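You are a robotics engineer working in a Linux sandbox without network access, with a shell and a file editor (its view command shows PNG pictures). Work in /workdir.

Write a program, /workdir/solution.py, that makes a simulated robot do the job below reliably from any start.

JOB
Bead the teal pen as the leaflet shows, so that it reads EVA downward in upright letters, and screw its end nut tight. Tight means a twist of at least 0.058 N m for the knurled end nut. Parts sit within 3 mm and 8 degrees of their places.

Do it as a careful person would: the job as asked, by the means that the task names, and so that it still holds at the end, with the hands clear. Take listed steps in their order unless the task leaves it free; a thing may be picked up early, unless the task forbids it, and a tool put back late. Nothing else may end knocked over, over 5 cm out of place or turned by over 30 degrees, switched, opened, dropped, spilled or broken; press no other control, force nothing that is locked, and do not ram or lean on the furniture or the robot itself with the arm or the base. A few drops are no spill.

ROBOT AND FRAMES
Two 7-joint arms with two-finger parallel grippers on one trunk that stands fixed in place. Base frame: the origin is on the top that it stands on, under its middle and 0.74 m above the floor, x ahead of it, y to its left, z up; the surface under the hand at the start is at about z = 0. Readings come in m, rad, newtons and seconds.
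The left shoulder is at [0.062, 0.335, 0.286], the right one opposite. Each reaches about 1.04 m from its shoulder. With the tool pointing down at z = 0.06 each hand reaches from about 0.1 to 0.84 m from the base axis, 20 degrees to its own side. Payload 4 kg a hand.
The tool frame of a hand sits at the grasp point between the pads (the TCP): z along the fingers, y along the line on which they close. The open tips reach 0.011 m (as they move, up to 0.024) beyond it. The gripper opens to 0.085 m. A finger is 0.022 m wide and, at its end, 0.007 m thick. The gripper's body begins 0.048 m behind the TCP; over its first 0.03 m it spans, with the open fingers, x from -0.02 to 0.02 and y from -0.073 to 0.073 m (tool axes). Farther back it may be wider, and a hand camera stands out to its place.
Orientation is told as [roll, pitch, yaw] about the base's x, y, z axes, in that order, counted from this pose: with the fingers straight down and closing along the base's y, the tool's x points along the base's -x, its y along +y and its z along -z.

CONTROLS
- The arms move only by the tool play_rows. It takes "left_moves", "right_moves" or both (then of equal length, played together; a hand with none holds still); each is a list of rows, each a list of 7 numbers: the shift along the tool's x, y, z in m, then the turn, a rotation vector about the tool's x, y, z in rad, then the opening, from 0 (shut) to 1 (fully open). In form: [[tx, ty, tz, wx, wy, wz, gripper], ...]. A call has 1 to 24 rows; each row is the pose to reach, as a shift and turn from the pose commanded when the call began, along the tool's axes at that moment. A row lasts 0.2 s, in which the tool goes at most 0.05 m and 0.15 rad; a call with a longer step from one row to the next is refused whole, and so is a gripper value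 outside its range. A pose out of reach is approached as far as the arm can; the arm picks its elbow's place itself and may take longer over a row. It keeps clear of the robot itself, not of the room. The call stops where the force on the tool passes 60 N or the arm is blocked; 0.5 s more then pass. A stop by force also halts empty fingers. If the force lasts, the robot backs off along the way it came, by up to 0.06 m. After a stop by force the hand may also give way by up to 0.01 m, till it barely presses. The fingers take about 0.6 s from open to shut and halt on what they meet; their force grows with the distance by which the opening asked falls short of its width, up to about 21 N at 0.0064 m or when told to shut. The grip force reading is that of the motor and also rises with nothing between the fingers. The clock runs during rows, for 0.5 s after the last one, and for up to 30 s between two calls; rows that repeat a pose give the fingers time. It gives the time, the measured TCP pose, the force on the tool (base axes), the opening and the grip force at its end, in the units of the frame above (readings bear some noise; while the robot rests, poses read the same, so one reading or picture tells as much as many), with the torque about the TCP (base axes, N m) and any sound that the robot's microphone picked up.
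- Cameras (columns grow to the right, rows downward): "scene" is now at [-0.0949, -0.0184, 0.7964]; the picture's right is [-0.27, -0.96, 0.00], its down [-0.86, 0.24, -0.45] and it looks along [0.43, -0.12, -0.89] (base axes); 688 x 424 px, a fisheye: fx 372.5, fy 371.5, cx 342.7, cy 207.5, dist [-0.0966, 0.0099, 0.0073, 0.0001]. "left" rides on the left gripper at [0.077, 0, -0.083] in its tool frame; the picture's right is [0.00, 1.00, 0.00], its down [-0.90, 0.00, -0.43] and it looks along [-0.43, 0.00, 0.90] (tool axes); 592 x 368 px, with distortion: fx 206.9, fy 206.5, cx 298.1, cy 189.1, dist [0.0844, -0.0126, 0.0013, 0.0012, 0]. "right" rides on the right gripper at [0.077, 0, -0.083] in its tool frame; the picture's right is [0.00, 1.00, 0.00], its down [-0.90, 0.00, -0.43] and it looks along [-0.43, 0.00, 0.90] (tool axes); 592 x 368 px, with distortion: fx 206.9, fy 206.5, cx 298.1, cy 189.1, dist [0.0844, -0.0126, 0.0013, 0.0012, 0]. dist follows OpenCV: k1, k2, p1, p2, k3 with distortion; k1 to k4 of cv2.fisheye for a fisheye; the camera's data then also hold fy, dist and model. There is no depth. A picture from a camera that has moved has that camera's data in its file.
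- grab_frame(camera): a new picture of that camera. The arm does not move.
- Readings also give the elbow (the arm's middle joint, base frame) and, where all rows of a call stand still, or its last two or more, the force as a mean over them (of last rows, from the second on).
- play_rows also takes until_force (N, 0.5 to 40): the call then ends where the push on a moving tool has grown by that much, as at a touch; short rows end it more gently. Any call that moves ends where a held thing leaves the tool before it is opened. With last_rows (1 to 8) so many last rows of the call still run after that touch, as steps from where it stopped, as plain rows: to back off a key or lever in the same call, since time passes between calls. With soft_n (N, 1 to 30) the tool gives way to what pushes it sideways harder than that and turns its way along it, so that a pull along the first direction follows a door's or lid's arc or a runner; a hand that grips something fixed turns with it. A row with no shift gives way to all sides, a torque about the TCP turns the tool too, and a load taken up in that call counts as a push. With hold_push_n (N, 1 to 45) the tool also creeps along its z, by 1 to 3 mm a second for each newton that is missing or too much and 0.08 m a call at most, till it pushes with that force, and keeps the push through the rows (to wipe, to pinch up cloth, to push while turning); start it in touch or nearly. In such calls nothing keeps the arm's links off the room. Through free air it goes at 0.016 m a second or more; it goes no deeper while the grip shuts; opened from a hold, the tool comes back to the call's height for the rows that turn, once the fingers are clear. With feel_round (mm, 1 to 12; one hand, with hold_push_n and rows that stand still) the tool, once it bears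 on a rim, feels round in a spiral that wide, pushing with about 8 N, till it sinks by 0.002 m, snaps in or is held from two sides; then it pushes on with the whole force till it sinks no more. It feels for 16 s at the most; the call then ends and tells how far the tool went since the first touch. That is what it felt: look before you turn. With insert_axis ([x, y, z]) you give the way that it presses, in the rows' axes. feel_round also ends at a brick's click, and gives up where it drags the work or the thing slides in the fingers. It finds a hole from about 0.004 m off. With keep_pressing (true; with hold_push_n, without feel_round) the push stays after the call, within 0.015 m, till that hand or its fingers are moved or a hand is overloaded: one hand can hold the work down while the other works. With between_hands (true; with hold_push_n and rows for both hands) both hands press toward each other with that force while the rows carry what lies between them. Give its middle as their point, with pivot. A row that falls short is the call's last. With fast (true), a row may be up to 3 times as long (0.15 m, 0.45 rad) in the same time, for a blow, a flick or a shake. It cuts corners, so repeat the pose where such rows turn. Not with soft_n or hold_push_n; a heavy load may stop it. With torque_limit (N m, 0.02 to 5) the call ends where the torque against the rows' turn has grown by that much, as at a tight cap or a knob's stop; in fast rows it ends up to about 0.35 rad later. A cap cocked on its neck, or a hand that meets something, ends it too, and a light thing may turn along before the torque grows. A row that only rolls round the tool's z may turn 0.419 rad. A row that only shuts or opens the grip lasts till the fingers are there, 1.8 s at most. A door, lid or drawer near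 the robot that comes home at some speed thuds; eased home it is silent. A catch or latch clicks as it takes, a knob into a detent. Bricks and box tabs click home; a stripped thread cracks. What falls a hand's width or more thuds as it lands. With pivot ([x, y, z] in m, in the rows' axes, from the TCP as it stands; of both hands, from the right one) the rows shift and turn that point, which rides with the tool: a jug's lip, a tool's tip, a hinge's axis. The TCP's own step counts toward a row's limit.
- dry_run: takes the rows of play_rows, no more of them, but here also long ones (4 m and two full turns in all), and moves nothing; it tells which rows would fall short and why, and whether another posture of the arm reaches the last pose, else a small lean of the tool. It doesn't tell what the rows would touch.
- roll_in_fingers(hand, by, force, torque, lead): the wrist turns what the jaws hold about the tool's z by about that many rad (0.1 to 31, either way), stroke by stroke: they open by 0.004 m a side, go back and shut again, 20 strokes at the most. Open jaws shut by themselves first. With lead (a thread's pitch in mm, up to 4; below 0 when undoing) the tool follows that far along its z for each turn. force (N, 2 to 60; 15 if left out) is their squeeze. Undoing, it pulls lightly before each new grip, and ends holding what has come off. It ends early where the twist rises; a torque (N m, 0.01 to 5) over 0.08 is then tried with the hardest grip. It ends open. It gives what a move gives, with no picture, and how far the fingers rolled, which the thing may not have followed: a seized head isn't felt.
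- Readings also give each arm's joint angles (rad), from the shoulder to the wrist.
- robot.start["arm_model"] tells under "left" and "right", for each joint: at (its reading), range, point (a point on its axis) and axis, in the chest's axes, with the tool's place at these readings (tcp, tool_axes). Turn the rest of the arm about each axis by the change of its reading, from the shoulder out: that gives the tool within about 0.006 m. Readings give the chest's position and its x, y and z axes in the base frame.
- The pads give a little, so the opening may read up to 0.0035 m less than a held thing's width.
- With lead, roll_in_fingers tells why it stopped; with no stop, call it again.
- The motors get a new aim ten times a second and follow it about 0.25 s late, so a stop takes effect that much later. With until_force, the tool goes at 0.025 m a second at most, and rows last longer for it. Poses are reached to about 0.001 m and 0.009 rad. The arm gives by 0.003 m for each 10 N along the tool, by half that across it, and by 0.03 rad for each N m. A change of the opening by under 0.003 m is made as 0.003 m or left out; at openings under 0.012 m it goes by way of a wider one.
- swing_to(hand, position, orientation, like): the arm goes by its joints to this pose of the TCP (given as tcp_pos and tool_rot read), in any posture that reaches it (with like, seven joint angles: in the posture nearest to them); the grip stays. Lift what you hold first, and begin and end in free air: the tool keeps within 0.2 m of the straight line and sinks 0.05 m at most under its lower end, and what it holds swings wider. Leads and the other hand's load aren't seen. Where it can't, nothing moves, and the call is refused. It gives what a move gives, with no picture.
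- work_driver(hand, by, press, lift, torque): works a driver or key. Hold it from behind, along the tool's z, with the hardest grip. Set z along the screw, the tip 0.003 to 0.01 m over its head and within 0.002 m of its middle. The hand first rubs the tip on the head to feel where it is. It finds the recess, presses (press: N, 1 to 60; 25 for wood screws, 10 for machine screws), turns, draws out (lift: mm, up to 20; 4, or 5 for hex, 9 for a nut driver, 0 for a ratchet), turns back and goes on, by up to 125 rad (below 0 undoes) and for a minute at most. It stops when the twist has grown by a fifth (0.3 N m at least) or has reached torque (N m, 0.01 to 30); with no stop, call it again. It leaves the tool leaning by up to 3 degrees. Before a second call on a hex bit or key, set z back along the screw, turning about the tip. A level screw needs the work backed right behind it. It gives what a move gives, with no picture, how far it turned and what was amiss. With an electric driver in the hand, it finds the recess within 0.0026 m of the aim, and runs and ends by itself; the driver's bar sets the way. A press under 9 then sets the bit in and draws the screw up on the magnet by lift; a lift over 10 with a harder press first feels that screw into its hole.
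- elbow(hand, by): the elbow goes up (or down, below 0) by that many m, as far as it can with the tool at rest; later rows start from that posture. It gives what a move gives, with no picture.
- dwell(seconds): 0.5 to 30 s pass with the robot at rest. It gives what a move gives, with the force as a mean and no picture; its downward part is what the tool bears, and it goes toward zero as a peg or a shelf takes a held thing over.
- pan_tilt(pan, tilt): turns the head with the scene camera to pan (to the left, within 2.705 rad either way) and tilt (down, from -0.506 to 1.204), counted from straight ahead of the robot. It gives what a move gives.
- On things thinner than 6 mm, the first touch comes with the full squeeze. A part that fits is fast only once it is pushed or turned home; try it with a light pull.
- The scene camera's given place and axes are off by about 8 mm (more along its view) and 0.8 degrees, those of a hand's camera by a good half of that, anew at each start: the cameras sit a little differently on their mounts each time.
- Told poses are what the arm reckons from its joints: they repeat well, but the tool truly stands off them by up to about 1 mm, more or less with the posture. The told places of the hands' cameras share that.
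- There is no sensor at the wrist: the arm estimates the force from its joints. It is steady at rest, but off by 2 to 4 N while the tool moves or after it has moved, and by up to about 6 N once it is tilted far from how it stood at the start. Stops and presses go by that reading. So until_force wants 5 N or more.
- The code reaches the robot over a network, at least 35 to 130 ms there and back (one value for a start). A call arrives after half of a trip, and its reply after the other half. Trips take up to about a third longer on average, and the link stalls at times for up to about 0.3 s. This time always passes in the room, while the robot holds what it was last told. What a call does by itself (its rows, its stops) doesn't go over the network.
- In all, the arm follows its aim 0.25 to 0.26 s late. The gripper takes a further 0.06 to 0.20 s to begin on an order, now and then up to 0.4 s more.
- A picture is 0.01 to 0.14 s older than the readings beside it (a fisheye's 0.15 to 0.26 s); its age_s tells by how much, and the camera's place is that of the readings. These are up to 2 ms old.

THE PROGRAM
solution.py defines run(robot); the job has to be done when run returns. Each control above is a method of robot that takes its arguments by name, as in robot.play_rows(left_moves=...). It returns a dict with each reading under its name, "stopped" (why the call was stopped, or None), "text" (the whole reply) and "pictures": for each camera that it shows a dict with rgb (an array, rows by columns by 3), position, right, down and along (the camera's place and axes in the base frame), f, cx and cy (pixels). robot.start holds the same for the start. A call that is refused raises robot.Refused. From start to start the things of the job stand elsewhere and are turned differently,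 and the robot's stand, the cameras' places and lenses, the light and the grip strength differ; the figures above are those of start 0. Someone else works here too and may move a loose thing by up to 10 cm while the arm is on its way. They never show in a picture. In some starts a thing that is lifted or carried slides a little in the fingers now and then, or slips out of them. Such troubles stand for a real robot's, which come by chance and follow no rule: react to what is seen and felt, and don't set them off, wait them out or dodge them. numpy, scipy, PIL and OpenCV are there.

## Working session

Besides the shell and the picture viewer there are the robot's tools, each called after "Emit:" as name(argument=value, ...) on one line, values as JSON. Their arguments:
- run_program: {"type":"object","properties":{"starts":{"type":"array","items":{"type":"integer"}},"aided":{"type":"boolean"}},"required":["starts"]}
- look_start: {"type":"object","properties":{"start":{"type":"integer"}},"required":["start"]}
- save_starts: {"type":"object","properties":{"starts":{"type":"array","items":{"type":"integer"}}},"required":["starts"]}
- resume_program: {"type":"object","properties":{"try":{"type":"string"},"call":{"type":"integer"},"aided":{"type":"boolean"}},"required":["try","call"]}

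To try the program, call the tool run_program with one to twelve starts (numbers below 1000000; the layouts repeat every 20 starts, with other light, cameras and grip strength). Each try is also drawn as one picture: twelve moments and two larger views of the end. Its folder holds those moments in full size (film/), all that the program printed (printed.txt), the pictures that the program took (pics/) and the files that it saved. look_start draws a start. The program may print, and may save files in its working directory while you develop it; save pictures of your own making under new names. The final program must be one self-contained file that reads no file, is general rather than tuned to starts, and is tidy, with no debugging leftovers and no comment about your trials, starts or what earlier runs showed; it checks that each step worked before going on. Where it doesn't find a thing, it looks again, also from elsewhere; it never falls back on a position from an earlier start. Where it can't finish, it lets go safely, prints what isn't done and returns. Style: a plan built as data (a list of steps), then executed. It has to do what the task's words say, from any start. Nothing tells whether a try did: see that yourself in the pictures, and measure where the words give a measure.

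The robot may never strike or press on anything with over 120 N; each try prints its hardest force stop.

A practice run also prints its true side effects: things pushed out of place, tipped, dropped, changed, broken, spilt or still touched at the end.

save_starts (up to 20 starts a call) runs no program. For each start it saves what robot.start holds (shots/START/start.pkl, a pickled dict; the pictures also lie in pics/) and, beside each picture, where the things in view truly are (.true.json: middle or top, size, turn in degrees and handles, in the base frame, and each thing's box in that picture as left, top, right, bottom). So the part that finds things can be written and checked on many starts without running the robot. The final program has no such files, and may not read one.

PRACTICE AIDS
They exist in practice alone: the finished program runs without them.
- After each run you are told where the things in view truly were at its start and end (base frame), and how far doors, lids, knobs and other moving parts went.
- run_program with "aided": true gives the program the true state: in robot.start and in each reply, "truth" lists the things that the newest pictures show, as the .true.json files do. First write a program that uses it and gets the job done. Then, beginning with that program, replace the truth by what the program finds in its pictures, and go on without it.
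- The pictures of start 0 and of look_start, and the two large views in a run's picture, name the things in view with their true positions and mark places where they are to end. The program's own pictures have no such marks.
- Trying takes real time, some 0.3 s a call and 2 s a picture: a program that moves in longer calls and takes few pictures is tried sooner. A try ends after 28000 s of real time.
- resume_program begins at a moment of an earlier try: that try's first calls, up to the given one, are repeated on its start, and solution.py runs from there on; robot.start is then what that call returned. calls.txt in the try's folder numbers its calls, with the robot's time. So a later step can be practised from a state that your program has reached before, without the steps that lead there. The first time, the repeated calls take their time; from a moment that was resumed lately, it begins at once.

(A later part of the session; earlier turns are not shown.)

```bash
cd /workdir && cat src/g_job.py
```

```text
# ------------------------------------------------------------------- the job

HOVER_Z = ROD_TOP + 0.002
SWING_Z = 0.36
LEFT_PARK, RIGHT_READY = np.array([0.38, 0.55, SWING_Z]), np.array([0.36, -0.1, SWING_Z])
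LEFT_POSTURE = [-0.2, 1.1, -0.4, 2.0, 1.2, -1.1, 0.3]
RIGHT_POSTURE = [0.3, 0.3, -0.4, 1.5, 0.1, 1.4, 2.3]
LEFT_YAW, LEFT_TILT = QUARTER, np.radians(83)
PARK_YAW, PARK_TILT = 2.2, 1.0
BARREL_Z, BARREL_WIDTH = 0.078, 0.0115
NUT_DEPTH = 0.018
PITCH = 0.0007
TIGHT = 0.058

# Poses of the right hand that show the board: x and y from the pen, height, yaw.
SURVEY_POSES = [(0.02, 0.10, 0.23, 0.0), (0.0, -0.10, 0.23, -1.6), (-0.02, 0.0, 0.23, -3.1), (0.02, -0.10, 0.23, 0.0)]
SEARCH_POSES = [(0.02, 0.0, 0.27, 0.0), (-0.02, 0.0, 0.25, -3.1), (0.0, -0.16, 0.23, -0.4), (0.0, 0.16, 0.23, 0.1),
                (-0.08, 0.0, 0.25, 0.0)]
ROUND_POSES = [(0.0, 0.06, 0.225, 0.0), (0.0, -0.06, 0.225, 0.0), (0.0, -0.06, 0.225, -3.1), (0.0, 0.06, 0.225, -3.1)]
BLOCK_POSES = [(0.36, -0.02, 0.28), (0.30, -0.15, 0.30), (0.30, 0.12, 0.30), (0.40, 0.0, 0.34)]

# Offsets at which to feel for the rod when the first aim lands on its end.
FEEL_ROUND = [np.zeros(3)] + list(ring(0.0016, 0, 6)[[0, 3, 1, 4, 2, 5]])


class Job:
    def __init__(self, robot):
        self.robot = robot
        self.left, self.right = Arm(robot, 'left'), Arm(robot, 'right')
        self.board = None
        self.loose = list(PARTS)
        self.parts = {}
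        self.clutter = []
        self.tried = []
        self.held = None
        self.rod = None
        self.midline = 0.0
        self.slack = np.zeros(3)
        self.on_rod = False
        self.at_nut = False
        self.left_near = False
        self.barrel_held = False
        self.offered = set()

    @property
    def pace(self):
        """Length of a row; parts are carried slowly, so that one that slips does not roll far."""
        return 0.018 if self.held else 0.04

    def ready_arms(self):
        """Park the left hand on its side and give the right wrist room to turn."""
        self.left.move(LEFT_PARK)
        self.left.swing(LEFT_PARK, PARK_YAW, PARK_TILT, LEFT_POSTURE)
        self.unwind_right()

    def unwind_right(self):
        self.right.rise(SWING_Z)
        self.right.swing(RIGHT_READY, 0.0, 0.0, RIGHT_POSTURE)

    # -- looking

    def look_from(self, x, y, z, yaw):
        right, yaw = self.right, self.board.yaw + yaw
        right.rise(step=self.pace)
        right.move(right.above(self.board.to_base([x, y, 0]), yaw, 0.0, z), yaw, 0.0, step=self.pace)
        return right.look()

    def survey(self):
        """Find the board and the parts, and learn how the right camera sits on its mount."""
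        right = self.right
        right.mount = np.zeros(6)
        for place in BLOCK_POSES:
            right.move(place, 0.0, 0.0)
            views = [right.look()]
            block = find_block(views[0])
            if block:
                break
        else:
            raise Setback('the pen in its block was not found')
        self.board = Board(block.centre, wrap(yaw_of(block.axes), np.pi))
        views += [self.look_from(*pose) for pose in SURVEY_POSES]
        blocks = [fit_upright(view, BLOCK, block.centre, 0.02, FELT_Z) for view in views]
        sightings = [('block', view, view.project(fit.centre), fit.centre[2]) for view, fit in zip(views, blocks)]
        calibrate(sightings)
        self.place_board(blocks, sightings)
        found, _ = identify(views, self.board, self.loose, {})
        for name, group in found.items():
            fits = [(seen.view, seen.fits[PARTS[name].shape.name]) for seen in group]
            sightings += [(name, view, view.project(fit.centre), fit.centre[2]) for view, fit in fits]
        right.mount, scatter = calibrate(sightings)
        log('mount', right.mount * 1000, 'scatter', scatter * 1000, [(n[:2], len(g)) for n, g in found.items()])  #D
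        if scatter > 0.0006:
            raise Setback('the pictures of the board do not agree')
        self.place_board(blocks, sightings)
        self.take_stock(views)

    def place_board(self, blocks, sightings):
        centres = [view.on_plane(pixel, z * UP) for mark, view, pixel, z in sightings if mark == 'block']
        self.board = Board(np.median(centres, 0), np.median([wrap(yaw_of(fit.axes), np.pi) for fit in blocks]))
        self.rod = at_height(self.board.centre, ROD_TOP)

    def follow_board(self, view):
        """Keep up with the board if it was moved."""
        fit = fit_upright(view, BLOCK, self.board.centre, 0.006, FELT_Z)
        log('block', fit.score, (fit.centre - self.board.centre)[:2] * 1000)  #D
        if fit.score < 1.45:
            fit = find_block(view)
        if fit and apart(fit.centre, self.board.centre) > 0.004:
            self.board.place(fit.centre, wrap(yaw_of(fit.axes), np.pi))
            self.rod = at_height(fit.centre, ROD_TOP)

    def take_stock(self, views):
        """Note where the loose parts lie; gives the names of those that the views show."""
        found, places = identify(views, self.board, self.loose, self.parts)
        for name, group in found.items():
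            fit = max((seen.fits[PARTS[name].shape.name] for seen in group), key=lambda fit: fit.score)
            before = self.parts.get(name, fit)
            still_lies = lies(before.axes) and apart(before.centre, fit.centre) < 0.012
            self.parts[name] = fit._replace(axes=before.axes) if still_lies else fit
        self.clutter = places
        log('stock', ' '.join(f'{n[:2]}{min(s.costs[n] for s in g):.0f}' for n, g in found.items()), len(places))  #D
        return found.keys()

    def others(self, name):
        """Places of all that lies on the felt besides this part."""
        places = [self.parts[other].centre for other in self.loose if other != name and other in self.parts]
        known = places + [self.parts[name].centre]
        return places + [place for place in self.clutter if all(apart(place, other) > 0.01 for other in known)]

    def locate(self, name):
        """Look for a part from one pose after another; at last also on the block and round the board."""
        views, places, seen = [], [self.parts[name].centre] if name in self.parts else [], False
        for pose in SEARCH_POSES:
            views.append(self.look_from(*pose))
            self.follow_board(views[-1])
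            if name in self.take_stock(views[-1:]):
                # A part on the block seems to lie on the felt behind it, so near the block two looks must agree.
                place, seen = self.parts[name].centre, True
                if apart(place, self.board.centre) > 0.075 or any(apart(place, other) < 0.004 for other in places):
                    return
                places.append(place)
        views += [self.look_from(*pose) for pose in ROUND_POSES]
        fit = find_astray(views, self.board, PARTS[name])
        if fit:
            self.parts[name] = fit
        elif not seen:
            raise Setback(f'the {name} was not found')

    def look_closely(self, name):
        """Fit the part again from where the hand is, and read which way up it lies."""
        part, before = PARTS[name], self.parts.pop(name)
        view = self.right.look()
        hidden = hidden_pixels(view, self.board)
        fit = fit_resting(view, part, before, hidden)
        misfit = colour_misfit(part, *colour_of(view, self.board, part.shape, fit, hidden))
        log('close', fit.score, 'misfit', misfit, 'moved', (fit.centre - before.centre)[:2] * 1000, np.degrees([yaw_of(fit.axes), lean_of(fit.axes)]))  #D
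        if fit.score < 1.6 or misfit > 22 or apart(fit.centre, before.centre) > 0.0055:
            raise Setback(f'the {name} is no longer where it was seen')
        self.parts[name] = fit
        return view, fit

    # -- picking up and setting down

    def room_round(self, name):
        return Room(self.board, self.others(name), self.left.shoulder, floor_under(self.parts[name].centre))

    def go_over(self, room, options):
        """Go to just above the best of these rated poses to which the way is free and in reach."""
        right = self.right
        right.rise(step=self.pace)
        for _, place, grasp in options[:60]:
            way = right.way_down(place, grasp.yaw, grasp.tilt)
            if all(room.clearance(p[:3], grasp) > 0.0015 for p in np.linspace(*way[-3:-1], 8)) and right.reaches(way):
                break
        else:
            raise Setback('there is no room for the hand')
        if not self.held:
            right.opening = grasp.opening
            self.tried.append((place, grasp.yaw))
        for pose in way[:-1]:
            right.move(pose[:3], *pose[3:], step=self.pace)
        return place, grasp

    def look_across(self, name):
        """Look at a part from the side that its grasp will not show."""
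        room = self.room_round(name)
        options = rate_grasps(self.right, room, PARTS[name].shape, self.parts[name], self.tried)
        if options and options[0].grasp.square:
            across = [option for option in options if abs(wrap(option.grasp.yaw - options[0].grasp.yaw, np.pi)) > 1.2]
            self.go_over(room, across or options)
            self.look_closely(name)

    def get_round(self, name):
        """Bring the open fingers round a part; None if a close look shows that it needs another grasp."""
        right, shape, fit = self.right, PARTS[name].shape, self.parts[name]
        room = self.room_round(name)
        _, grasp = self.go_over(room, rate_grasps(right, room, shape, fit, self.tried))
        log('grasp', name, np.array(grasp), fit.centre)  #D
        for _ in range(3):
            _, closer = self.look_closely(name)
            turned = turned_by(shape, fit, closer)
            if turned is None:
                return None
            grasp = grasp._replace(yaw=grasp.yaw + turned)
            fit, place = closer, grasp_place(closer.centre, grasp)
            if room.clearance(place, grasp) < 0.0005:
                return None
            right.move(backed(place, grasp.yaw, grasp.tilt, 0.02), grasp.yaw, grasp.tilt, step=0.01)
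            if right.touch(place):
                raise Setback(f'the fingers met something on the way to the {name}')
            view, closer = self.look_closely(name)
            if turned_by(shape, fit, closer) is None:
                return None
            error = (closer.centre - right.place - (fit.centre - place)) @ right.axes
            log('at', error * 1000)  #D
            if (np.abs(error) < GRASP_TOLERANCE).all():
                offset = (closer.centre - view.tool_place) @ view.tool_axes
                return Held(name, offset * [1, 0, 1], closer.axes[:, 2] @ view.tool_axes, grasp)
            right.move(backed(place, grasp.yaw, grasp.tilt, 0.025))
        return None

    def pick(self, name):
        right, shape = self.right, PARTS[name].shape
        if self.held:
            self.set_down()
        self.locate(name)
        if shape is NUT:
            self.look_across(name)
        for _ in range(6):
            held = self.get_round(name)
            if held:
                break
        else:
            del self.parts[name]
            raise Setback(f'the fingers did not get round the {name}')
        right.grip(0.0)
        log('shut', right.width, right.read('force'))  #D
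        if not shape.width - 0.004 < right.width < shape.width + 0.007:
            right.grip(held.grasp.opening)
            raise Setback(f'the fingers missed the {name}')
        self.tried = []
        square = held.grasp.square and abs(right.width - shape.width) < 0.0013
        self.held = held._replace(grasp=held.grasp._replace(square=square))
        right.rise(step=self.pace)

    def set_down(self):
        """Put the held part on a free spot of the felt."""
        right, held = self.right, self.held
        room = Room(self.board, self.others(held.name) + [self.parts[held.name].centre], self.left.shoulder, FELT_Z)
        place, grasp = self.go_over(room, rate_releases(right, room, held))
        log('set down', place, np.array(grasp))  #D
        right.move(place + 0.012 * UP, step=0.01)
        right.touch(place - 0.001 * UP, step=0.002)
        self.let_go()
        axes = hand_axes(grasp.yaw, grasp.tilt)
        self.parts[held.name] = Fit(place + axes @ held.offset, settled(axes @ held.axis), 0.0)
        right.rise()

    def let_go(self):
        self.right.grip(self.held.grasp.opening)
        self.held, self.on_rod = None, False

    def fetch(self, name):
        """Take a part upright and squarely; one that has fallen or lies in a tight spot is put right first."""
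        for _ in range(8):
            self.pick(name)
            if self.held.grasp.square:
                return
            self.set_down()
        raise Setback(f'the {name} could not be taken squarely')

    def held_offset(self, view):
        """Where the held part's middle is in the tool frame; it may have slid a little along the fingers."""
        name, offset = self.held[:2]
        shape = PARTS[name].shape
        if self.right.width < shape.width - 0.003:
            raise Setback(f'the {name} slipped out of the fingers')
        fit = fit_shape(view, shape._replace(holed=4 * shape.holed), view.tool_place + view.tool_axes @ offset, 0.004,
                        [view.tool_axes @ FINGERS_DOWN], normal=view.tool_axes[:, 0], free_turn=False)
        seen = (fit.centre - view.tool_place) @ view.tool_axes
        log('held', fit.score, (seen - offset) * 1000, self.right.width)  #D
        if fit.score < 1.6 + 5 * shape.holed or abs(seen[2] - offset[2]) > 0.0035:
            raise Setback(f'the {name} slid in the fingers')
        if shape.holed:
            self.midline = np.clip(seen[1], -0.001, 0.001)
        return np.array([offset[0], self.midline, seen[2]])

    # -- threading

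    def measure_rod(self, side=0.06):
        """Find the rod's tip from both sides; the pen sits loosely and leans anew after each touch."""
        board = self.board
        views = [self.look_from(0, y, CARRY_Z, 0) for y in (-side, side)]
        if not self.barrel_held:
            self.follow_board(views[1])
        bare = ROD_TOP - board.stack_top
        if bare > 0.01:
            tip, score = find_rod(views, board, self.rod, min(0.025, bare - 0.002))
        else:
            fits = [fit_upright(view, BEAD, self.rod, 0.005, board.stack_top - 2 * BEAD.half) for view in views]
            tip, score = at_height(np.mean([fit.centre for fit in fits], 0), ROD_TOP), min(fit.score for fit in fits)
        log('rod', score, (tip - board.centre)[:2] * 1000)  #D
        if score < 1.2:
            raise Setback('the rod was not found')
        self.rod = tip
        slid = self.held.offset - self.held_offset(views[1])
        self.slack = self.right.place - views[1].tool_place + views[1].tool_axes @ slid

    def hover(self, target, yaw):
        """Bring the held part's hole over a point. Small moves stick, so each aim starts from higher up."""
        right, half = self.right, PARTS[self.held.name].shape.half
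        goal = at_height(target, HOVER_Z + half)
        place = goal - hand_axes(yaw) @ self.held.offset + self.slack
        for gain in (1.0, 0.7, 0.6, 0.6):
            right.move(place + 0.012 * UP, yaw, 0.0, share=0)
            right.move(place, step=0.004, share=0)
            view = right.look()
            error = view.tool_place + view.tool_axes @ self.held_offset(view) - goal
            log('hover', error * 1000)  #D
            if np.hypot(*error[:2]) < 0.0005:
                break
            place = place - gain * error
        return right.place[2] - error[2] - HOVER_Z

    def onto_rod(self, yaw, depth):
        """Lower the held part until the rod is `depth` into it; gives the TCP's height over its foot."""
        right = self.right
        for side in (0.06, 0.045):
            self.measure_rod(side)
            self.offered.add(self.held.name)
            for offset in FEEL_ROUND:
                height = self.hover(self.rod + offset, yaw)
                right.touch(right.aim - 0.012 * UP, step=0.002)
                sunk = ROD_TOP - (right.place[2] - height)
                log('sunk', sunk * 1000, bool(right.reply['stopped']), right.read('force'))  #D
                if sunk > depth:
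                    self.on_rod = True
                    return height
                right.move(right.aim + 0.012 * UP)
        raise Setback(f'the {self.held.name} did not go onto the rod')

    def on_pen(self, name, foot):
        """The middle of this part if it sits on the pen at about the height `foot`, else None."""
        part, z = PARTS[name], foot + PARTS[name].shape.half
        views = [self.look_from(0, y, CARRY_Z, 0) for y in (0.06, -0.06)]
        fits = [fit_upright(view, part.shape, self.rod, 0.006, foot) for view in views]
        nothing = np.zeros(views[0].rgb.shape[:2], bool)
        misfit = min(colour_misfit(part, *colour_of(view, self.board, part.shape, fit, nothing))
                     for view, fit in zip(views, fits))
        centre = triangulate([(view.place, fit.centre) for view, fit in zip(views, fits)])
        log('on pen', name[:2], [fit.score for fit in fits], (centre - at_height(self.rod, z)) * 1000, misfit, [np.degrees(wrap(yaw_of(fit.axes), QUARTER)) for fit in fits])  #D
        play = 0.0015 + PEN_LEAN * (z - FELT_Z - BLOCK.half)
        there = apart(centre, self.board.centre) < play and abs(centre[2] - z) < 0.005
        return centre if there and min(fit.score for fit in fits) > 1.5 and misfit < 14 else None

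    def seated(self, name):
        return self.on_pen(name, self.board.stack_top) is not None

    def thread(self, name):
        right, board, shape = self.right, self.board, PARTS[name].shape
        if name not in self.offered or not self.seated(name):
            self.fetch(name)
            height = self.onto_rod(board.yaw, 0.007)
            right.touch(at_height(right.aim, max(board.stack_top + height - 0.002, ROD_TOP - 0.046)), step=0.005)
            log('seat', (right.place[2] - height - board.stack_top) * 1000, bool(right.reply['stopped']), right.read('force'))  #D
            self.let_go()
            if not self.seated(name):
                raise Setback(f'the {name} is not on the pen')
        board.stack_top += 2 * shape.half
        self.loose.remove(name)

    # -- the left hand

    def left_round_pen(self, z):
        """Bring the open left fingers round the pen from the side."""
        left, board = self.left, self.board
        left.opening = 0.04
        if not self.left_near:
            self.right.move(board.to_base([0, -0.06, CARRY_Z]), board.yaw, 0.0, step=self.pace)
            left.swing(board.to_base([0, 0.25, 0.26]), board.yaw + LEFT_YAW, LEFT_TILT, LEFT_POSTURE)
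            self.left_near = True
            left.move(board.to_base([0, 0.06, z + 0.007]), step=0.025)
        log('left', left.read('joint angles'), left.read('elbow'))  #D
        if left.touch(board.to_base([0, 0.002, z])):
            raise Setback('the left hand met something on the way to the pen')

    def hold_barrel(self):
        """Take the barrel, so that the pen cannot spin."""
        if not self.barrel_held:
            self.left_round_pen(BARREL_Z)
            self.left.grip(0.0, soft_n=3)
            log('left', self.left.place - self.board.centre, self.left.read('force'), self.left.read('wrist_torque'), self.left.width)  #D
            self.left.look()  #D
            if abs(self.left.width - BARREL_WIDTH) > 0.003:
                raise Setback('the left hand missed the barrel')
            self.barrel_held = True

    def withdraw_left(self):
        left = self.left
        if self.left_near:
            left.grip(0.04)
            self.barrel_held = False
            left.move(self.board.to_base([0, 0.06, left.aim[2] + 0.007]), step=0.015)
            left.move(self.board.to_base([0, 0.25, 0.26]), step=0.025)
            self.left_near = False
        if apart(left.aim, LEFT_PARK) > 0.02:
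            left.move(LEFT_PARK, PARK_YAW, PARK_TILT)

    def square_letters(self):
        """Pinch the cubes two at a time, which turns their faces into line."""
        left = self.left
        for z in COLLAR_TOP + 2 * CUBE.half * np.array([1, 2]):
            for _ in range(6):
                left.grip(0.04)
                self.barrel_held = False
                self.left_round_pen(z)
                left.grip(0.0, soft_n=3)
                log('square', left.width, left.place - self.board.centre, left.read('force'))  #D
                if abs(left.width - CUBE.width) < 0.001:
                    break
            else:
                raise Setback('the cubes did not turn into line')
        self.withdraw_left()

    # -- the nut

    def roll(self, angle, step, **guards):
        """Turn the right hand about its own axis, clockwise as seen from above."""
        turns = np.linspace(0, angle, int(np.ceil(abs(angle) / step)) + 1)[1:]
        return self.right.play([np.array([0, 0, 0, 0, 0, a]) for a in turns], -angle, **guards)

    def round_nut(self):
        """Bring the open right fingers round the nut on the rod; False if it is not there."""
        right, board = self.right, self.board
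        if self.at_nut:
            return True
        if self.on_pen('end nut', board.stack_top + 0.002) is None:
            return False
        self.hold_barrel()
        centre = self.on_pen('end nut', board.stack_top + 0.002)
        if centre is None:
            return False
        place = centre + NUT_DEPTH * UP
        right.opening = NUT.width + 0.018
        right.move(at_height(place, CARRY_Z), board.yaw, 0.0)
        if right.touch(place):
            raise Setback('the fingers met something on the way to the nut')
        self.at_nut = True
        return True

    def start_nut(self):
        """Set the nut on the rod and turn it in until a light pull does not lift it off."""
        right = self.right
        if 'end nut' in self.offered and self.round_nut():
            right.grip(0.0)
        else:
            self.fetch('end nut')
            self.hold_barrel()
            self.onto_rod(self.board.yaw, 0.0012)
            self.at_nut = True
        for _ in range(2):
            self.roll(2.4, 0.2, hold_push_n=5)
            log('turn', right.place, right.read('force'), right.read('joint angles')[6])  #D
        start = right.place
        right.travel(start + 0.006 * UP, step=0.001, share=0, until_force=10)
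        rose = right.place[2] - start[2]
        log('pull', rose * 1000, right.read('force'), bool(right.reply['stopped']))  #D
        right.touch(start, step=0.001)
        if rose > 0.003 or right.width < NUT.width - 0.003:
            raise Setback('the nut did not catch the thread')
        right.grip(NUT.width + 0.018)
        self.held, self.on_rod = None, False
        self.roll(-2.4, 0.4)
        log('free', right.place - start)  #D

    def screw(self, angle, force, torque):
        """Roll the nut in the fingers; True if its twist reached this torque."""
        right = self.right
        if not self.round_nut():
            raise Setback('the nut is not on the pen')
        # The hand creeps down from stroke to stroke; its fingertips must stay clear of the focal bead.
        lowest = self.board.stack_top + TIP + 0.006
        if right.place[2] < lowest - 0.0005:
            right.move(at_height(right.aim, lowest), share=0)
        wrist = right.read('joint angles')[6]
        right.reply = self.robot.roll_in_fingers(hand='right', by=angle, force=force, torque=torque, lead=PITCH * 1000)
        right.follow(right.read('joint angles')[6] - wrist, 1)
        log('roll', right.place, right.reply['stopped'], right.reply.get('fingers rolled'), right.read('joint angles')[6])  #D
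        self.left.look()  #D
        return 'rose to the torque asked' in (right.reply['stopped'] or '')

    def run_nut_down(self):
        if not any(self.screw(8, 15, 0.8 * TIGHT) for _ in range(7)):
            raise Setback('the nut does not come home')

    def tighten_nut(self):
        if not any(self.screw(0.8, 30, 1.38 * TIGHT) for _ in range(8)):
            raise Setback('the nut does not come tight')
        self.leave_nut()

    def leave_nut(self):
        if self.at_nut:
            self.right.grip(NUT.width + 0.018)
            self.held, self.on_rod, self.at_nut = None, False, False
        self.right.rise()

    def inspect(self):
        centre = self.on_pen('end nut', self.board.stack_top)
        if centre is None or centre[2] > self.board.stack_top + NUT.half + 0.003:
            raise Setback('the nut does not sit on the focal bead')

    def clear_hands(self):
        """Let go safely: a part that is on the rod stays there, any other is put on the felt."""
        if self.held and (self.on_rod or self.right.width < 0.006):
            self.let_go()
        self.leave_nut()
        self.withdraw_left()
        if np.abs(self.right.read('joint angles') - RIGHT_POSTURE)[:5].max() > 1.7:
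            self.unwind_right()
        if self.held:
            self.set_down()

    def stand_back(self):
        self.clear_hands()
        self.right.move(RIGHT_READY, 0.0, 0.0)


PLAN = [
    ('get the arms ready', Job.ready_arms, ()),
    ('find the pen and the parts', Job.survey, ()),
    ('thread the A', Job.thread, ('yellow A cube',)),
    ('thread the V', Job.thread, ('pink V cube',)),
    ('thread the E', Job.thread, ('white E cube',)),
    ('thread the focal bead', Job.thread, ('purple bead',)),
    ('start the end nut', Job.start_nut, ()),
    ('run the nut down', Job.run_nut_down, ()),
    ('tighten the nut', Job.tighten_nut, ()),
    ('line up the letters', Job.square_letters, ()),
    ('inspect the pen', Job.inspect, ()),
    ('take the hands clear', Job.stand_back, ()),
]
TRIES = 15


def attempt(job, what, step, arguments=()):
    try:
        step(job, *arguments)
    except (Setback, job.robot.Refused, ValueError, cv2.error) as setback:
        print(f'{what}: {setback}')
        return False
    return True


def carry_out(job, entry):
    """Try a step of the plan until it works, with the hands cleared after each setback."""
    for _ in range(TRIES):
        if attempt(job, *entry):
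            return True
        for _ in range(3):
            if attempt(job, 'clear the hands', Job.clear_hands):
                break
    return False


def run(robot):
    job = Job(robot)
    for index, entry in enumerate(PLAN):
        if not carry_out(job, entry):
            print('Not done:', ', '.join(what for what, *_ in PLAN[index:]))
            return
    print('Done.')
```

```bash
cd /workdir && cat src/a_head.py src/e_arm.py src/c_hand.py; cat /tmp/a11.py; cat /tmp/a14.py
```

```text
"""Bead the teal pen (A, V, E, focal bead) and screw its end nut tight.

The right hand looks, picks and threads; the left hand keeps the pen from
spinning while the nut is screwed on. Lengths are in metres, in the base frame.
"""
from collections import namedtuple
from itertools import product

import cv2
import numpy as np
from scipy.ndimage import distance_transform_edt
from scipy.optimize import least_squares, linear_sum_assignment, minimize
from scipy.spatial import ConvexHull
from scipy.spatial.transform import Rotation

# The kit.
FELT_Z = 0.012
FELT_HALF = np.array([0.146, 0.336])
BOARD_HALF = FELT_HALF + 0.005
BLOCK_HALF = np.array([0.025, 0.030, 0.021])
BLOCK_TOP = FELT_Z + 2 * BLOCK_HALF[2]
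COLLAR_TOP, COLLAR_RADIUS = 0.100, 0.0065
ROD_TOP, ROD_RADIUS = 0.172, 0.0015
HOLE_RADIUS, STACK_RADIUS = 0.002, 0.011
PEN_LEAN = 0.058

UP = np.array([0.0, 0.0, 1.0])
QUARTER = np.pi / 2


# ------------------------------------------------------------------ geometry

def turn(vector):
    return Rotation.from_rotvec(vector).as_matrix()


def turn_vector(matrix):
    return Rotation.from_matrix(matrix).as_rotvec()


def about_z(angle):
    c, s = np.cos(angle), np.sin(angle)
    return np.array([[c, -s, 0], [s, c, 0], [0, 0, 1]])


def leaning(heading, lean):
    """Axes whose z leans by this angle toward this heading."""
    return about_z(heading) @ turn([0, lean, 0])


def heading_of(vector):
    return float(np.arctan2(vector[1], vector[0]))


def settled(axis):
    """The axes in which a part comes to rest when it is let go with this axis for its up."""
    return leaning(heading_of(axis), QUARTER * round(np.arccos(np.clip(axis[2], -1, 1)) / QUARTER))


def yaw_of(axes):
    return float(np.arctan2(-axes[0, 1], axes[1, 1]))


def lean_of(axes):
    return float(np.arccos(np.clip(axes[2, 2], -1, 1)))


def unit(vector):
    return np.asarray(vector, float) / np.linalg.norm(vector)


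def wrap(angle, period=2 * np.pi):
    return (angle + period / 2) % period - period / 2


def at_height(point, z):
    return np.array([point[0], point[1], z])


def apart(a, b):
    """Distance of two points as seen from above."""
    return float(np.hypot(a[0] - b[0], a[1] - b[1]))


def floor_under(centre):
    """Height of what a loose part rests on: the felt, or the block or the table if it fell there."""
    return BLOCK_TOP if centre[2] > BLOCK_TOP else FELT_Z if centre[2] > FELT_Z else 0.0


def ring(radius, z, count=24):
    a = np.arange(count) * 2 * np.pi / count
    return np.column_stack([radius * np.cos(a), radius * np.sin(a), np.full(count, z)])


def box_corners(low, high):
    return np.array(np.meshgrid(*zip(low, high))).reshape(3, -1).T


def lathe(profile_mm):
    return np.vstack([ring(radius, z) for radius, z in profile_mm]) / 1000


def rounded_cube(half, corner):
    ball = np.vstack([ring(np.cos(a), np.sin(a), 16) for a in np.radians([-90, -45, 0, 45, 90])])
    return np.vstack([c + corner * ball[(ball * c > -1e-9).all(1)]
                      for c in box_corners([corner - half] * 3, [half - corner] * 3)])


# Convex hull, half height, width between the pads, symmetry about the axis, weight of the hole in a fit.
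Shape = namedtuple('Shape', 'name points half width period holed')
CUBE = Shape('cube', rounded_cube(0.008, 0.0016), 0.008, 0.016, QUARTER, 0.2)
BEAD = Shape('bead', lathe([(np.sqrt(10.25 ** 2 - z * z), z) for z in np.linspace(-9, 9, 13)]), 0.009, 0.020, 0, 0.2)
NUT = Shape('nut', lathe([(6.8, -7.5), (6.8, 3.2), (6.2, 4.9), (4.7, 6.3), (2.5, 7.2), (0.1, 7.5)]),
            0.0075, 0.0137, 0, 0)
BLOCK = Shape('block', box_corners(-BLOCK_HALF, BLOCK_HALF), BLOCK_HALF[2], 0.05, np.pi, 0)

# Redness, yellowness and brightness against the felt, as logarithms of ratios.
Part = namedtuple('Part', 'shape colour letter', defaults=[None])
PARTS = {
    'yellow A cube': Part(CUBE, np.array([0.11, 0.51, 0.50]), 'A'),
    'pink V cube': Part(CUBE, np.array([0.28, -0.08, 0.54]), 'V'),
    'white E cube': Part(CUBE, np.array([0.01, 0.03, 0.70]), 'E'),
    'green spare cube': Part(CUBE, np.array([-0.26, 0.19, 0.39])),
    'blue spare cube': Part(CUBE, np.array([-0.23, -0.18, 0.43])),
    'purple bead': Part(BEAD, np.array([0.35, -0.51, 0.03])),
    'end nut': Part(NUT, np.array([0.16, 0.47, 0.02])),
}

# The letters as strokes (x0, y0, x1, y1), in mm from the middle of a face.
LETTERS = {
    'A': [(-3.3, -4.2, 0, 4.0), (0, 4.0, 3.3, -4.2), (-2.2, -1.6, 2.2, -1.6)],
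    'V': [(-3.1, 4.0, 0, -4.2), (0, -4.2, 3.1, 4.0)],
    'E': [(-1.9, -3.8, -1.9, 3.6), (-1.9, 3.6, 2.2, 3.6), (-1.9, 0, 2.0, 0), (-1.9, -3.8, 2.2, -3.8)],
}


class Setback(Exception):
    """A step did not work out; it can be tried again."""


# ---------------------------------------------------------------------- arms

FINGERS_DOWN = np.diag([-1.0, 1.0, -1.0])
CARRY_Z, CLOSE, FAR = 0.225, 0.035, 0.08
UPPER_ARM, FOREARM = 0.421, 0.314
NEAREST, FOLDED, FARTHEST = 0.26, 0.32, 0.71


def hand_axes(yaw, tilt=0.0):
    """Tool axes; a positive tilt, about the closing line, raises the camera."""
    return about_z(yaw) @ turn([0, tilt, 0]) @ FINGERS_DOWN


def backed(place, yaw, tilt, length=CLOSE):
    """The point this far back from a place, along the fingers."""
    return place - length * hand_axes(yaw, tilt)[:, 2]


def between(start, end, step, turn_step):
    """Evenly spaced poses (x, y, z, yaw, tilt) after the first one, up to the second."""
    change = np.subtract(end, start)
    count = np.ceil(max(np.linalg.norm(change[:3]) / step, np.linalg.norm(change[3:]) / turn_step, 1))
    return np.linspace(start, end, int(count) + 1)[1:]


class Arm:
    """One arm. Rows count from the commanded pose, so that is tracked as `aim` and `aim_axes`."""

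    def __init__(self, robot, side):
        self.robot, self.side = robot, side
        self.reply = robot.start
        self.opening = FULL_OPENING
        self.mount = np.zeros(6)
        self.shoulder = np.add(robot.start['chest position'], robot.start['arm_model'][side]['point'][1])
        self.yaw = 0.0
        self.follow(0.0, 1.0)

    def read(self, key):
        return np.array(self.reply[f'{self.side}_{key}'], float)

    @property
    def place(self):
        return self.read('tcp_pos')

    @property
    def axes(self):
        return Rotation.from_euler('xyz', self.read('tool_rot')).as_matrix() @ FINGERS_DOWN

    @property
    def width(self):
        return float(self.read('grip_width'))

    def follow(self, turned, share):
        """Draw the tracked aim toward the readings by this share; `turned` tells yaw's whole turns."""
        if share == 1:
            self.aim, self.aim_axes = self.place, self.axes
        else:
            self.aim = self.aim + share * (self.place - self.aim)
            self.aim_axes = self.aim_axes @ turn(share * turn_vector(self.aim_axes.T @ self.axes))
        x, y, z = self.aim_axes.T
        self.yaw += turned + wrap(np.arctan2(-y[0], y[1]) - self.yaw - turned)
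        self.tilt = np.arctan2(x[2], -z[2])

    def moves(self, rows):
        return {f'{self.side}_moves': [[*map(float, row), min(self.opening / FULL_OPENING, 1.0)] for row in rows]}

    def play(self, rows, turned=0.0, share=0.25, **guards):
        """Play rows of shift and turn at the present opening; gives why they were stopped, if so."""
        self.reply = self.robot.play_rows(**self.moves(rows), **guards)
        self.aim = self.aim + self.aim_axes @ rows[-1][:3]
        self.aim_axes = self.aim_axes @ turn(rows[-1][3:])
        stopped = self.reply['stopped'] and self.reply['stopped'].split(';')[0].split(': ')[-1]
        yielded = stopped or guards.keys() & {'hold_push_n', 'soft_n'}
        self.follow(turned / 2, 1 if yielded or np.linalg.norm(self.aim - self.place) > 0.004 else share)
        return stopped

    def rows(self, poses):
        """Rows through these poses; a turn that passes half a circle keeps its sense."""
        turns = [np.zeros(3)]
        for pose in poses:
            short = turn_vector(self.aim_axes.T @ hand_axes(*pose[3:]))
            turns.append(short if np.linalg.norm(short - turns[-1]) < np.pi else short - 2 * np.pi * unit(short))
        return np.hstack([(poses[:, :3] - self.aim) @ self.aim_axes, turns[1:]])

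    def travel(self, place, yaw=None, tilt=None, step=0.04, **options):
        """Go straight to a pose; gives why the arm was stopped on the way, if so."""
        yaw, tilt = self.yaw if yaw is None else yaw, self.tilt if tilt is None else tilt
        for _ in range(4):
            poses = between([*self.aim, self.yaw, self.tilt], [*place, yaw, tilt], step, 0.135)
            part = np.array_split(poses, np.ceil(len(poses) / 22))[0]
            stopped = self.play(self.rows(part), part[-1][3] - self.yaw, **options)
            if stopped or len(part) == len(poses):
                break
        off = np.linalg.norm(turn_vector(self.axes.T @ hand_axes(yaw, tilt)))
        if not stopped and (np.linalg.norm(self.place - place) > 0.008 or off > 0.08):
            raise Setback(f'the {self.side} arm fell short of a pose')
        return stopped

    def move(self, *pose, **options):
        """Travel through free air."""
        stopped = self.travel(*pose, **options)
        if stopped:
            raise Setback(f'the {self.side} arm was stopped: {stopped}')

    def touch(self, place, step=0.004):
        """Go slowly toward a place; True if something was met on the way."""
        return bool(self.travel(place, step=step, share=0, until_force=7))

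    def swing(self, place, yaw, tilt, posture):
        """Go to a pose by the joints, in the posture nearest to the given one."""
        orientation = Rotation.from_matrix(hand_axes(yaw, tilt) @ FINGERS_DOWN).as_euler('xyz')
        self.reply = self.robot.swing_to(hand=self.side, position=list(map(float, place)),
                                         orientation=orientation.tolist(), like=posture)
        self.yaw = yaw
        self.follow(0.0, 1)
        if np.linalg.norm(self.place - place) > 0.01:
            raise Setback(f'the {self.side} arm did not get into its posture')

    def wrist(self, place, yaw, tilt):
        """From the shoulder to the wrist."""
        return backed(place, yaw, tilt, WRIST) - self.shoulder

    def above(self, place, yaw, tilt, z=CARRY_Z):
        """The point at height z over a place, shifted to where the arm is neither folded nor too short."""
        wrist = self.wrist(at_height(place, z), yaw, tilt)
        out = np.hypot(*wrist[:2])
        shift = np.clip(out, FOLDED, np.sqrt(FARTHEST ** 2 - wrist[2] ** 2)) - out
        return at_height(place, z) + shift * unit(at_height(wrist, 0))

    def way_down(self, place, yaw, tilt):
        """The poses on the way to a place: over the pen with the fingers down, then leaning, close by and there."""
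        leans = [0.0, tilt] if tilt else [0.0]
        return np.array([[*self.above(backed(place, yaw, tilt, FAR), yaw, lean), yaw, lean] for lean in leans]
                        + [[*point, yaw, tilt] for point in (backed(place, yaw, tilt), place)])

    def in_range(self, place, yaw, tilt):
        return all(NEAREST < np.linalg.norm(self.wrist(point, yaw, tilt)) < FARTHEST
                   for point in (place, backed(place, yaw, tilt)))

    def strain(self, place, yaw, tilt):
        """How far the wrist is from a comfortable bend, with the elbow up."""
        wrist = self.wrist(place, yaw, tilt)
        length, out = np.linalg.norm(wrist), unit(wrist)
        cos = (length ** 2 + FOREARM ** 2 - UPPER_ARM ** 2) / (2 * length * FOREARM)
        forearm = cos * out - np.sqrt(1 - cos ** 2) * unit(UP - out[2] * out)
        return max(abs(np.arccos(forearm @ hand_axes(yaw, tilt)[:, 2]) - 1.25) - 0.5, 0)

    def reaches(self, way):
        """Whether the robot finds this whole way within its reach, with some tilt to spare."""
        corners = [[*self.aim, self.yaw, self.tilt], *way * [1, 1, 1, 1, 1.15]]
        rows = self.rows(np.vstack([between(a, b, 0.12, 0.6) for a, b in zip(corners, corners[1:])]))
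        text = self.robot.dry_run(**self.moves(rows))['text']
        if not text.startswith('every'): log('dry', way[-1], text[22:150])  #D
        return text.startswith('every row is in reach')

    def rise(self, z=CARRY_Z, step=0.04):
        """Back out, go up to this height and point the fingers down."""
        close, far = (backed(self.aim, self.yaw, self.tilt, np.clip(z - self.aim[2], 0, way)) for way in (CLOSE, FAR))
        if self.aim[2] < z - 0.002:
            top = self.above(far, self.yaw, self.tilt, z)
            if apart(top, self.aim) > 0.002:
                self.move(close, step=step)
            self.move(top, step=step)
        if abs(self.tilt) > 0.05:
            self.move(self.above(far, self.yaw, 0.0, self.aim[2]), self.yaw, 0.0, step=step)

    def grip(self, opening, **options):
        self.opening = opening
        return self.play([np.zeros(6)] * 4, share=0, **options)

    def look(self):
        picture = self.robot.grab_frame(camera=self.side)['pictures'][self.side]
        return View(picture, self.width, self.mount)


# ----------------------------------------------------- the gripper as solids

TIP = 0.024
WRIST = 0.31
FULL_OPENING = 0.085


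def hand_solids(opening):
    """Convex pieces of the gripper in its tool frame: pads and finger links, then body, plug and cameras."""
    gap = opening / 2
    tip = TIP - 0.013 * np.clip((opening - 0.03) / 0.055, 0, 1) ** 2

    def piece(*levels):
        return np.vstack([box_corners([-x, inner, z], [x, outer, z]) for z, x, inner, outer in levels])

    finger = [piece((tip, 0.011, gap, gap + 0.007), (tip - 0.006, 0.011, gap, gap + 0.013),
                    (tip - 0.038, 0.011, gap, gap + 0.013)),
              piece((tip - 0.036, 0.016, gap, gap + 0.014), (tip - 0.043, 0.018, gap, gap + 0.032),
                    (-0.066, 0.02, 0.005, max(0.067, gap + 0.031)), (-0.09, 0.02, 0.005, 0.062))]
    body = [piece((-0.048, 0.02, -0.02, 0.02), (-0.078, 0.02, -0.03, 0.03)),
            np.vstack([ring(0.022, -0.065, 12), ring(0.04, -0.095, 12), ring(0.045, -0.36, 12)]),
            box_corners([-0.058, -0.018, -0.122], [-0.02, 0.018, -0.08]),
            box_corners([0.065, -0.016, -0.14], [0.102, 0.016, -0.078]),
            box_corners([0.02, -0.048, -0.18], [0.078, 0.048, -0.138]),
            box_corners([0.02, -0.016, -0.14], [0.07, 0.016, -0.09])]
    return finger + [solid * [1, -1, 1] for solid in finger] + body
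exec(open('/workdir/dev/rec.py').read())
start,rec=pickle.load(open('runs/029_start118/rec.pkl','rb'))
class R: pass
r=R(); r.start=start
arm=Arm(r,'right'); left=Arm(r,'left')
rng=np.random.default_rng(0)
def feas(room,shape,fit):
    o=rate_grasps(arm,room,shape,fit)
    for c,p,g in o[:60]:
        way=arm.way_down(p,g.yaw,g.tilt)
        if all(room.clearance(q[:3],g)>0.0015 for q in np.linspace(*way[-3:-1],8)): return c,g
t=time.time()
for where in ('block','felt'):
  for shape,top in ((NUT,0.166),(BEAD,0.148),(CUBE,0.132)):
    bad=0;n=0
    while n<40:
        board=Board(np.array([rng.choice([0.315,0.365]),rng.uniform(-0.12,0.08),0]),0.0); board.stack_top=top
        rad=shape.width/2
        if where=='block':
            xy=rng.uniform(-1,1,2)*BLOCK_HALF[:2]
            if np.hypot(*xy)<rad+0.0065: continue
            z=BLOCK_TOP
        else:
            xy=rng.uniform(-1,1,2)*(BLOCK_HALF[:2]+0.025); z=FELT_Z
            if (np.abs(xy)<BLOCK_HALF[:2]+rad+0.001).all(): continue
        n+=1
        room=Room(board,[],left.shoulder,z)
        fit=Fit(board.to_base([*xy,z+shape.half]),leaning(rng.uniform(0,6.28),QUARTER*rng.integers(2)),2)
        f=feas(room,shape,fit)
        if not f: bad+=1; print('  none',where,shape.name,board.centre[:2]*1e3,xy*1e3,np.degrees([yaw_of(fit.axes),lean_of(fit.axes)]))
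    print(where,shape.name,'bad',bad,'of',n,round(time.time()-t))
exec(open('/tmp/a11.py').read().split('t=time.time()')[0])
import os,re
seen={}
for run in sorted(os.listdir('runs')):
    if run[:3] not in ('026','028','029'): continue
    s=int(run.split('start')[1])%20
    if s in seen: continue
    P,rec=load(run); T={}
    for i in range(4,-1,-1): T.update(P[i][2])
    seen[s]=T
print(sorted(seen))
order=[('yellow',CUBE,0.1),('pink',CUBE,0.116),('white',CUBE,0.132),('purple',BEAD,0.148),('knurled',NUT,0.166)]
for s,T in sorted(seen.items()):
    out=[]
    for i,(k,shape,top) in enumerate(order):
        board=Board(np.array(T['grey']['centre']),0.0); board.stack_top=top
        room=Room(board,[T[n]['centre'] for n in [o[0] for o in order[i+1:]]+['green','blue']],left.shoulder,FELT_Z)
        f=feas(room,shape,Fit(np.array(T[k]['centre']),about_z(np.radians(T[k]['yaw']) if shape is CUBE else 0),2))
        out.append('NONE' if not f else f'{f[0]:.1f}'+('' if f[1].square else f'(t{f[1].tilt:.2f})'))
    print(s,out)
```

```bash
cd /workdir && grep -n "" runs/037_start168/log.txt | tail -60 | cut -c1-200; cat src/z_dev.py; cat dev/rec.py; cat dev/mkres.py; cat build.py
```

```text
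112:c192 p46 t266 close 2.243 misfit 0.5005 moved [0.95 -0.16] [-0 0]
113:c195 p47 t268 hole 1.079 upright 1.079
114:c195 p47 t268 close 2.274 misfit 0.04829 moved [-0.0296 0.0587] [-0 0]
115:c195 p47 t268 at [-0.71 0.24 -0.50]
116:c196 p47 t270 shut 0.0204 [0.40 0.20 1.60]
117:c201 p49 t277 block 1.717 [-0.3218 0.3446]
118:c201 p49 t277 rod 1.87 [0.20 -0.80]
119:c201 p49 t277 held 3.494 [0.00 0.86 1.11] 0.0204
120:c204 p50 t280 held 3.627 [0.00 0.82 1.19] 0.0204
121:c204 p50 t280 hover [0.2611 -0.3457 0.319]
122:c205 p50 t282 sunk 9.081 False [-0.20 -0.70 0.00]
123:c206 p50 t283 seat -0.881 False [0.90 1.00 2.30]
124:c212 p52 t288 on pen pu [2.16 2.17] [-0.79 0.63 0.04] 1.01 [0 0]
125:c214 p53 t289 block 1.723 [-0.3087 0.5476]
126:c214 p53 t289 stock gr0 bl0 en0 3
127:c214 p53 t289 >>> start the end nut: there is no room for the hand
128:c216 p54 t290 block 1.719 [-0.1107 0.3966]
129:c216 p54 t290 stock gr0 bl0 en0 3
130:c216 p54 t290 >>> start the end nut: there is no room for the hand
131:c218 p55 t292 block 1.716 [-0.1073 0.4014]
132:c218 p55 t292 stock gr0 bl0 en0 3
133:c218 p55 t292 >>> start the end nut: there is no room for the hand
134:c220 p56 t293 block 1.716 [-0.1394 0.4317]
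135:c220 p56 t293 stock gr0 bl0 en0 3
136:c220 p56 t293 >>> start the end nut: there is no room for the hand
137:c222 p57 t295 block 1.705 [-0.1214 0.4771]
138:c222 p57 t295 stock gr0 bl0 en0 3
139:c222 p57 t295 >>> start the end nut: there is no room for the hand
140:c224 p58 t296 block 1.708 [-0.1288 0.3963]
141:c224 p58 t296 stock gr0 bl0 en0 3
142:c224 p58 t296 >>> start the end nut: there is no room for the hand
143:c226 p59 t298 block 1.71 [-0.0806 0.4485]
144:c226 p59 t298 stock gr0 bl0 en0 3
145:c226 p59 t298 >>> start the end nut: there is no room for the hand
146:c228 p60 t299 block 1.714 [0.4111 0.4137]
147:c228 p60 t299 stock gr0 bl0 en1 3
148:c228 p60 t299 >>> start the end nut: there is no room for the hand
149:c230 p61 t301 block 1.713 [0.1768 0.4239]
150:c230 p61 t301 stock gr0 bl0 en1 3
151:c230 p61 t301 >>> start the end nut: there is no room for the hand
152:c232 p62 t302 block 1.684 [0.4718 0.2162]
153:c232 p62 t302 stock gr0 bl0 en0 3
154:c232 p62 t302 >>> start the end nut: there is no room for the hand
155:c234 p63 t304 block 1.709 [0.3743 0.1766]
156:c234 p63 t304 stock gr0 bl0 en0 3
157:c234 p63 t304 >>> start the end nut: there is no room for the hand
158:c236 p64 t305 block 1.706 [0.358 0.1775]
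159:c236 p64 t305 stock gr0 bl0 en0 3
160:c236 p64 t305 >>> start the end nut: there is no room for the hand
161:c238 p65 t306 block 1.722 [0.057 0.2427]
162:c238 p65 t306 stock gr0 bl0 en0 3
163:c238 p65 t306 >>> start the end nut: there is no room for the hand
164:c240 p66 t308 block 1.722 [0.0518 0.2355]
165:c240 p66 t308 stock gr0 bl0 en0 3
166:c240 p66 t308 >>> start the end nut: there is no room for the hand
167:c242 p67 t309 block 1.711 [0.4818 0.2094]
168:c242 p67 t309 stock gr0 bl0 en0 3
169:c242 p67 t309 >>> start the end nut: there is no room for the hand
170:c242 p67 t309 >>> Not done start the end nut
171:c242 p67 t309 real 679


# ---- development wrapper
import pickle, traceback, time
_LOG = open('log.txt', 'w'); _REC = []; _STATE = {'n': 0, 't': 0, 'pic': -1}
def _fmt(a):
    if isinstance(a, (float, np.floating)): return f'{a:.4g}'
    if isinstance(a, (np.ndarray, list)) and len(a) and isinstance(a[0], (float, np.floating)): return '[' + ' '.join(f'{x:.4g}' if abs(x) < 1 and abs(a[0]) < 1 and max(map(abs, a)) < 0.7 else f'{x:.2f}' for x in np.round(a, 4)) + ']'
    return str(a)
def log(*a):
    print(f"c{_STATE['n']} p{_STATE['pic']} t{_STATE['t']:.0f}", *map(_fmt, a), file=_LOG, flush=True)
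class _Robot:
    def __init__(s, robot): s._r = robot; s.start = robot.start; s.Refused = robot.Refused
    def __getattr__(s, k):
        f = getattr(s._r, k)
        def call(**kw):
            _STATE['n'] += 1
            if _STATE['n'] > 1500: raise RuntimeError('budget')
            r = f(**kw)
            _STATE['t'] = r.get('time', _STATE['t'])
            if k == 'grab_frame': _STATE['pic'] += 1
            _REC.append((k, kw, r))
            if k not in ('grab_frame', 'dry_run'):
                extra = [x for x in r['text'].split('\n') if not x.startswith(('left_', 'right_', 'chest', 'head', 'time', 'left joints', 'right joints', 'stopped: the push'))]
                extra = [x[:110] for x in extra if 'changed by as much' not in x]
                if extra: log('   !', extra)
            return r
        return call
_run = run
def print(*a, _p=print, **k):
    _p(*a, **k)
    if 'file' not in k: log('>>>', *a)
def run(robot):
    t0 = time.time()
    try: _run(_Robot(robot))
    except Exception: print(traceback.format_exc()[-600:])
    finally:
        log('real', time.time() - t0)
        pickle.dump((robot.start, _REC), open('rec.pkl', 'wb'))
import sys,pickle,glob,time; sys.path.insert(0,'/workdir/dev')
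for f in sorted(glob.glob('/workdir/src/[a-g]*.py')): exec(open(f).read())
from sheet import sheet
np.set_printoptions(suppress=True,linewidth=200,precision=2)
def log(*a): pass
def load(run):
    """pictures as (View, last reading, truth dict, call no)"""
    start,rec=pickle.load(open(f'/workdir/runs/{run}/rec.pkl','rb'))
    import re
    m=re.findall(r'mount \[([^\]]*)\]',open(f'/workdir/runs/{run}/log.txt').read())
    mount=np.array(list(map(float,m[-1].split())))/1e3 if m else np.zeros(6)
    last=start; out=[]
    for i,(k,kw,r) in enumerate(rec):
        if k=='grab_frame':
            c=kw['camera']; T={t['name'].split()[0]:t for t in r.get('truth') or []}
            out.append((View(r['pictures'][c],last[c+'_grip_width'],mount if c=='right' else np.zeros(6)),last,T,i+1))
        elif 'time' in r: last=r
    return out,rec
def crop(v,p,r=24,z=6,hulls=()):
    uv=np.round(v.project(np.array(p,float)))
    im=cv2.resize(cv2.getRectSubPix(v.rgb,(2*r+1,)*2,tuple(uv)),None,fx=z,fy=z,interpolation=cv2.INTER_CUBIC).clip(0,255).astype(np.uint8)
    for h,c in zip(hulls,[(0,255,255),(255,0,0),(0,255,0),(0,0,255)]*3):
        q=(v.project(h)-uv+r+0.5)*z-0.5
        cv2.polylines(im,[cv2.convexHull(np.round(q).astype(np.int32))],True,c,1)
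    return im
"""mkres.py RUN STEP : solution.py that resumes RUN at plan step STEP (2..6) with both hands empty"""
import sys,pickle,re,subprocess,numpy as np
run,step=sys.argv[1],int(sys.argv[2])
s,rec=pickle.load(open(f'/workdir/runs/{run}/rec.pkl','rb'))
model={k:{'point':np.round(s['arm_model'][k]['point'],4).tolist()} for k in('left','right')}
mount=re.findall(r'mount \[([^\]]*)\]',open(f'/workdir/runs/{run}/log.txt').read())[-1].split()
board=[t for t in s['truth'] if t['name'].startswith('grey')][0]['centre']
names=['yellow A cube','pink V cube','white E cube','purple bead'][:step-2]
open('/tmp/res.py','w').write(f'''
def run(robot):
    robot.start.setdefault('arm_model',{model})
    job=Job(robot)
    job.left.yaw=0; job.left.follow(2.2,1)
    if job.right.yaw>0.5: job.right.yaw-=2*np.pi
    job.right.mount=np.array([{",".join(mount)}])/1e3
    job.board=Board(np.array([{board[0]},{board[1]},0]),0.0); job.rod=at_height(job.board.centre,ROD_TOP)
    for n in {names}:
        job.loose.remove(n); job.board.stack_top+=2*PARTS[n].shape.half
    job.right.grip(0.04)
    for e in PLAN[{step}:{int(sys.argv[3]) if len(sys.argv)>3 else 99}]:
        if not carry_out(job,e): print('Not done',e[0]); return
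    print('Done')
''')
subprocess.run(['python3','dev/exp.py','/tmp/res.py'])
import sys, glob, re
final = 'final' in sys.argv
text = ''.join(open(f).read() for f in sorted(glob.glob('src/*.py')) if not (final and 'z_dev' in f))
if final: text = ''.join(l for l in text.splitlines(True) if not l.rstrip().endswith('#D'))
open('solution.py', 'w').write(text)
compile(text, 'solution.py', 'exec'); print(len(text.splitlines()), 'lines')
```

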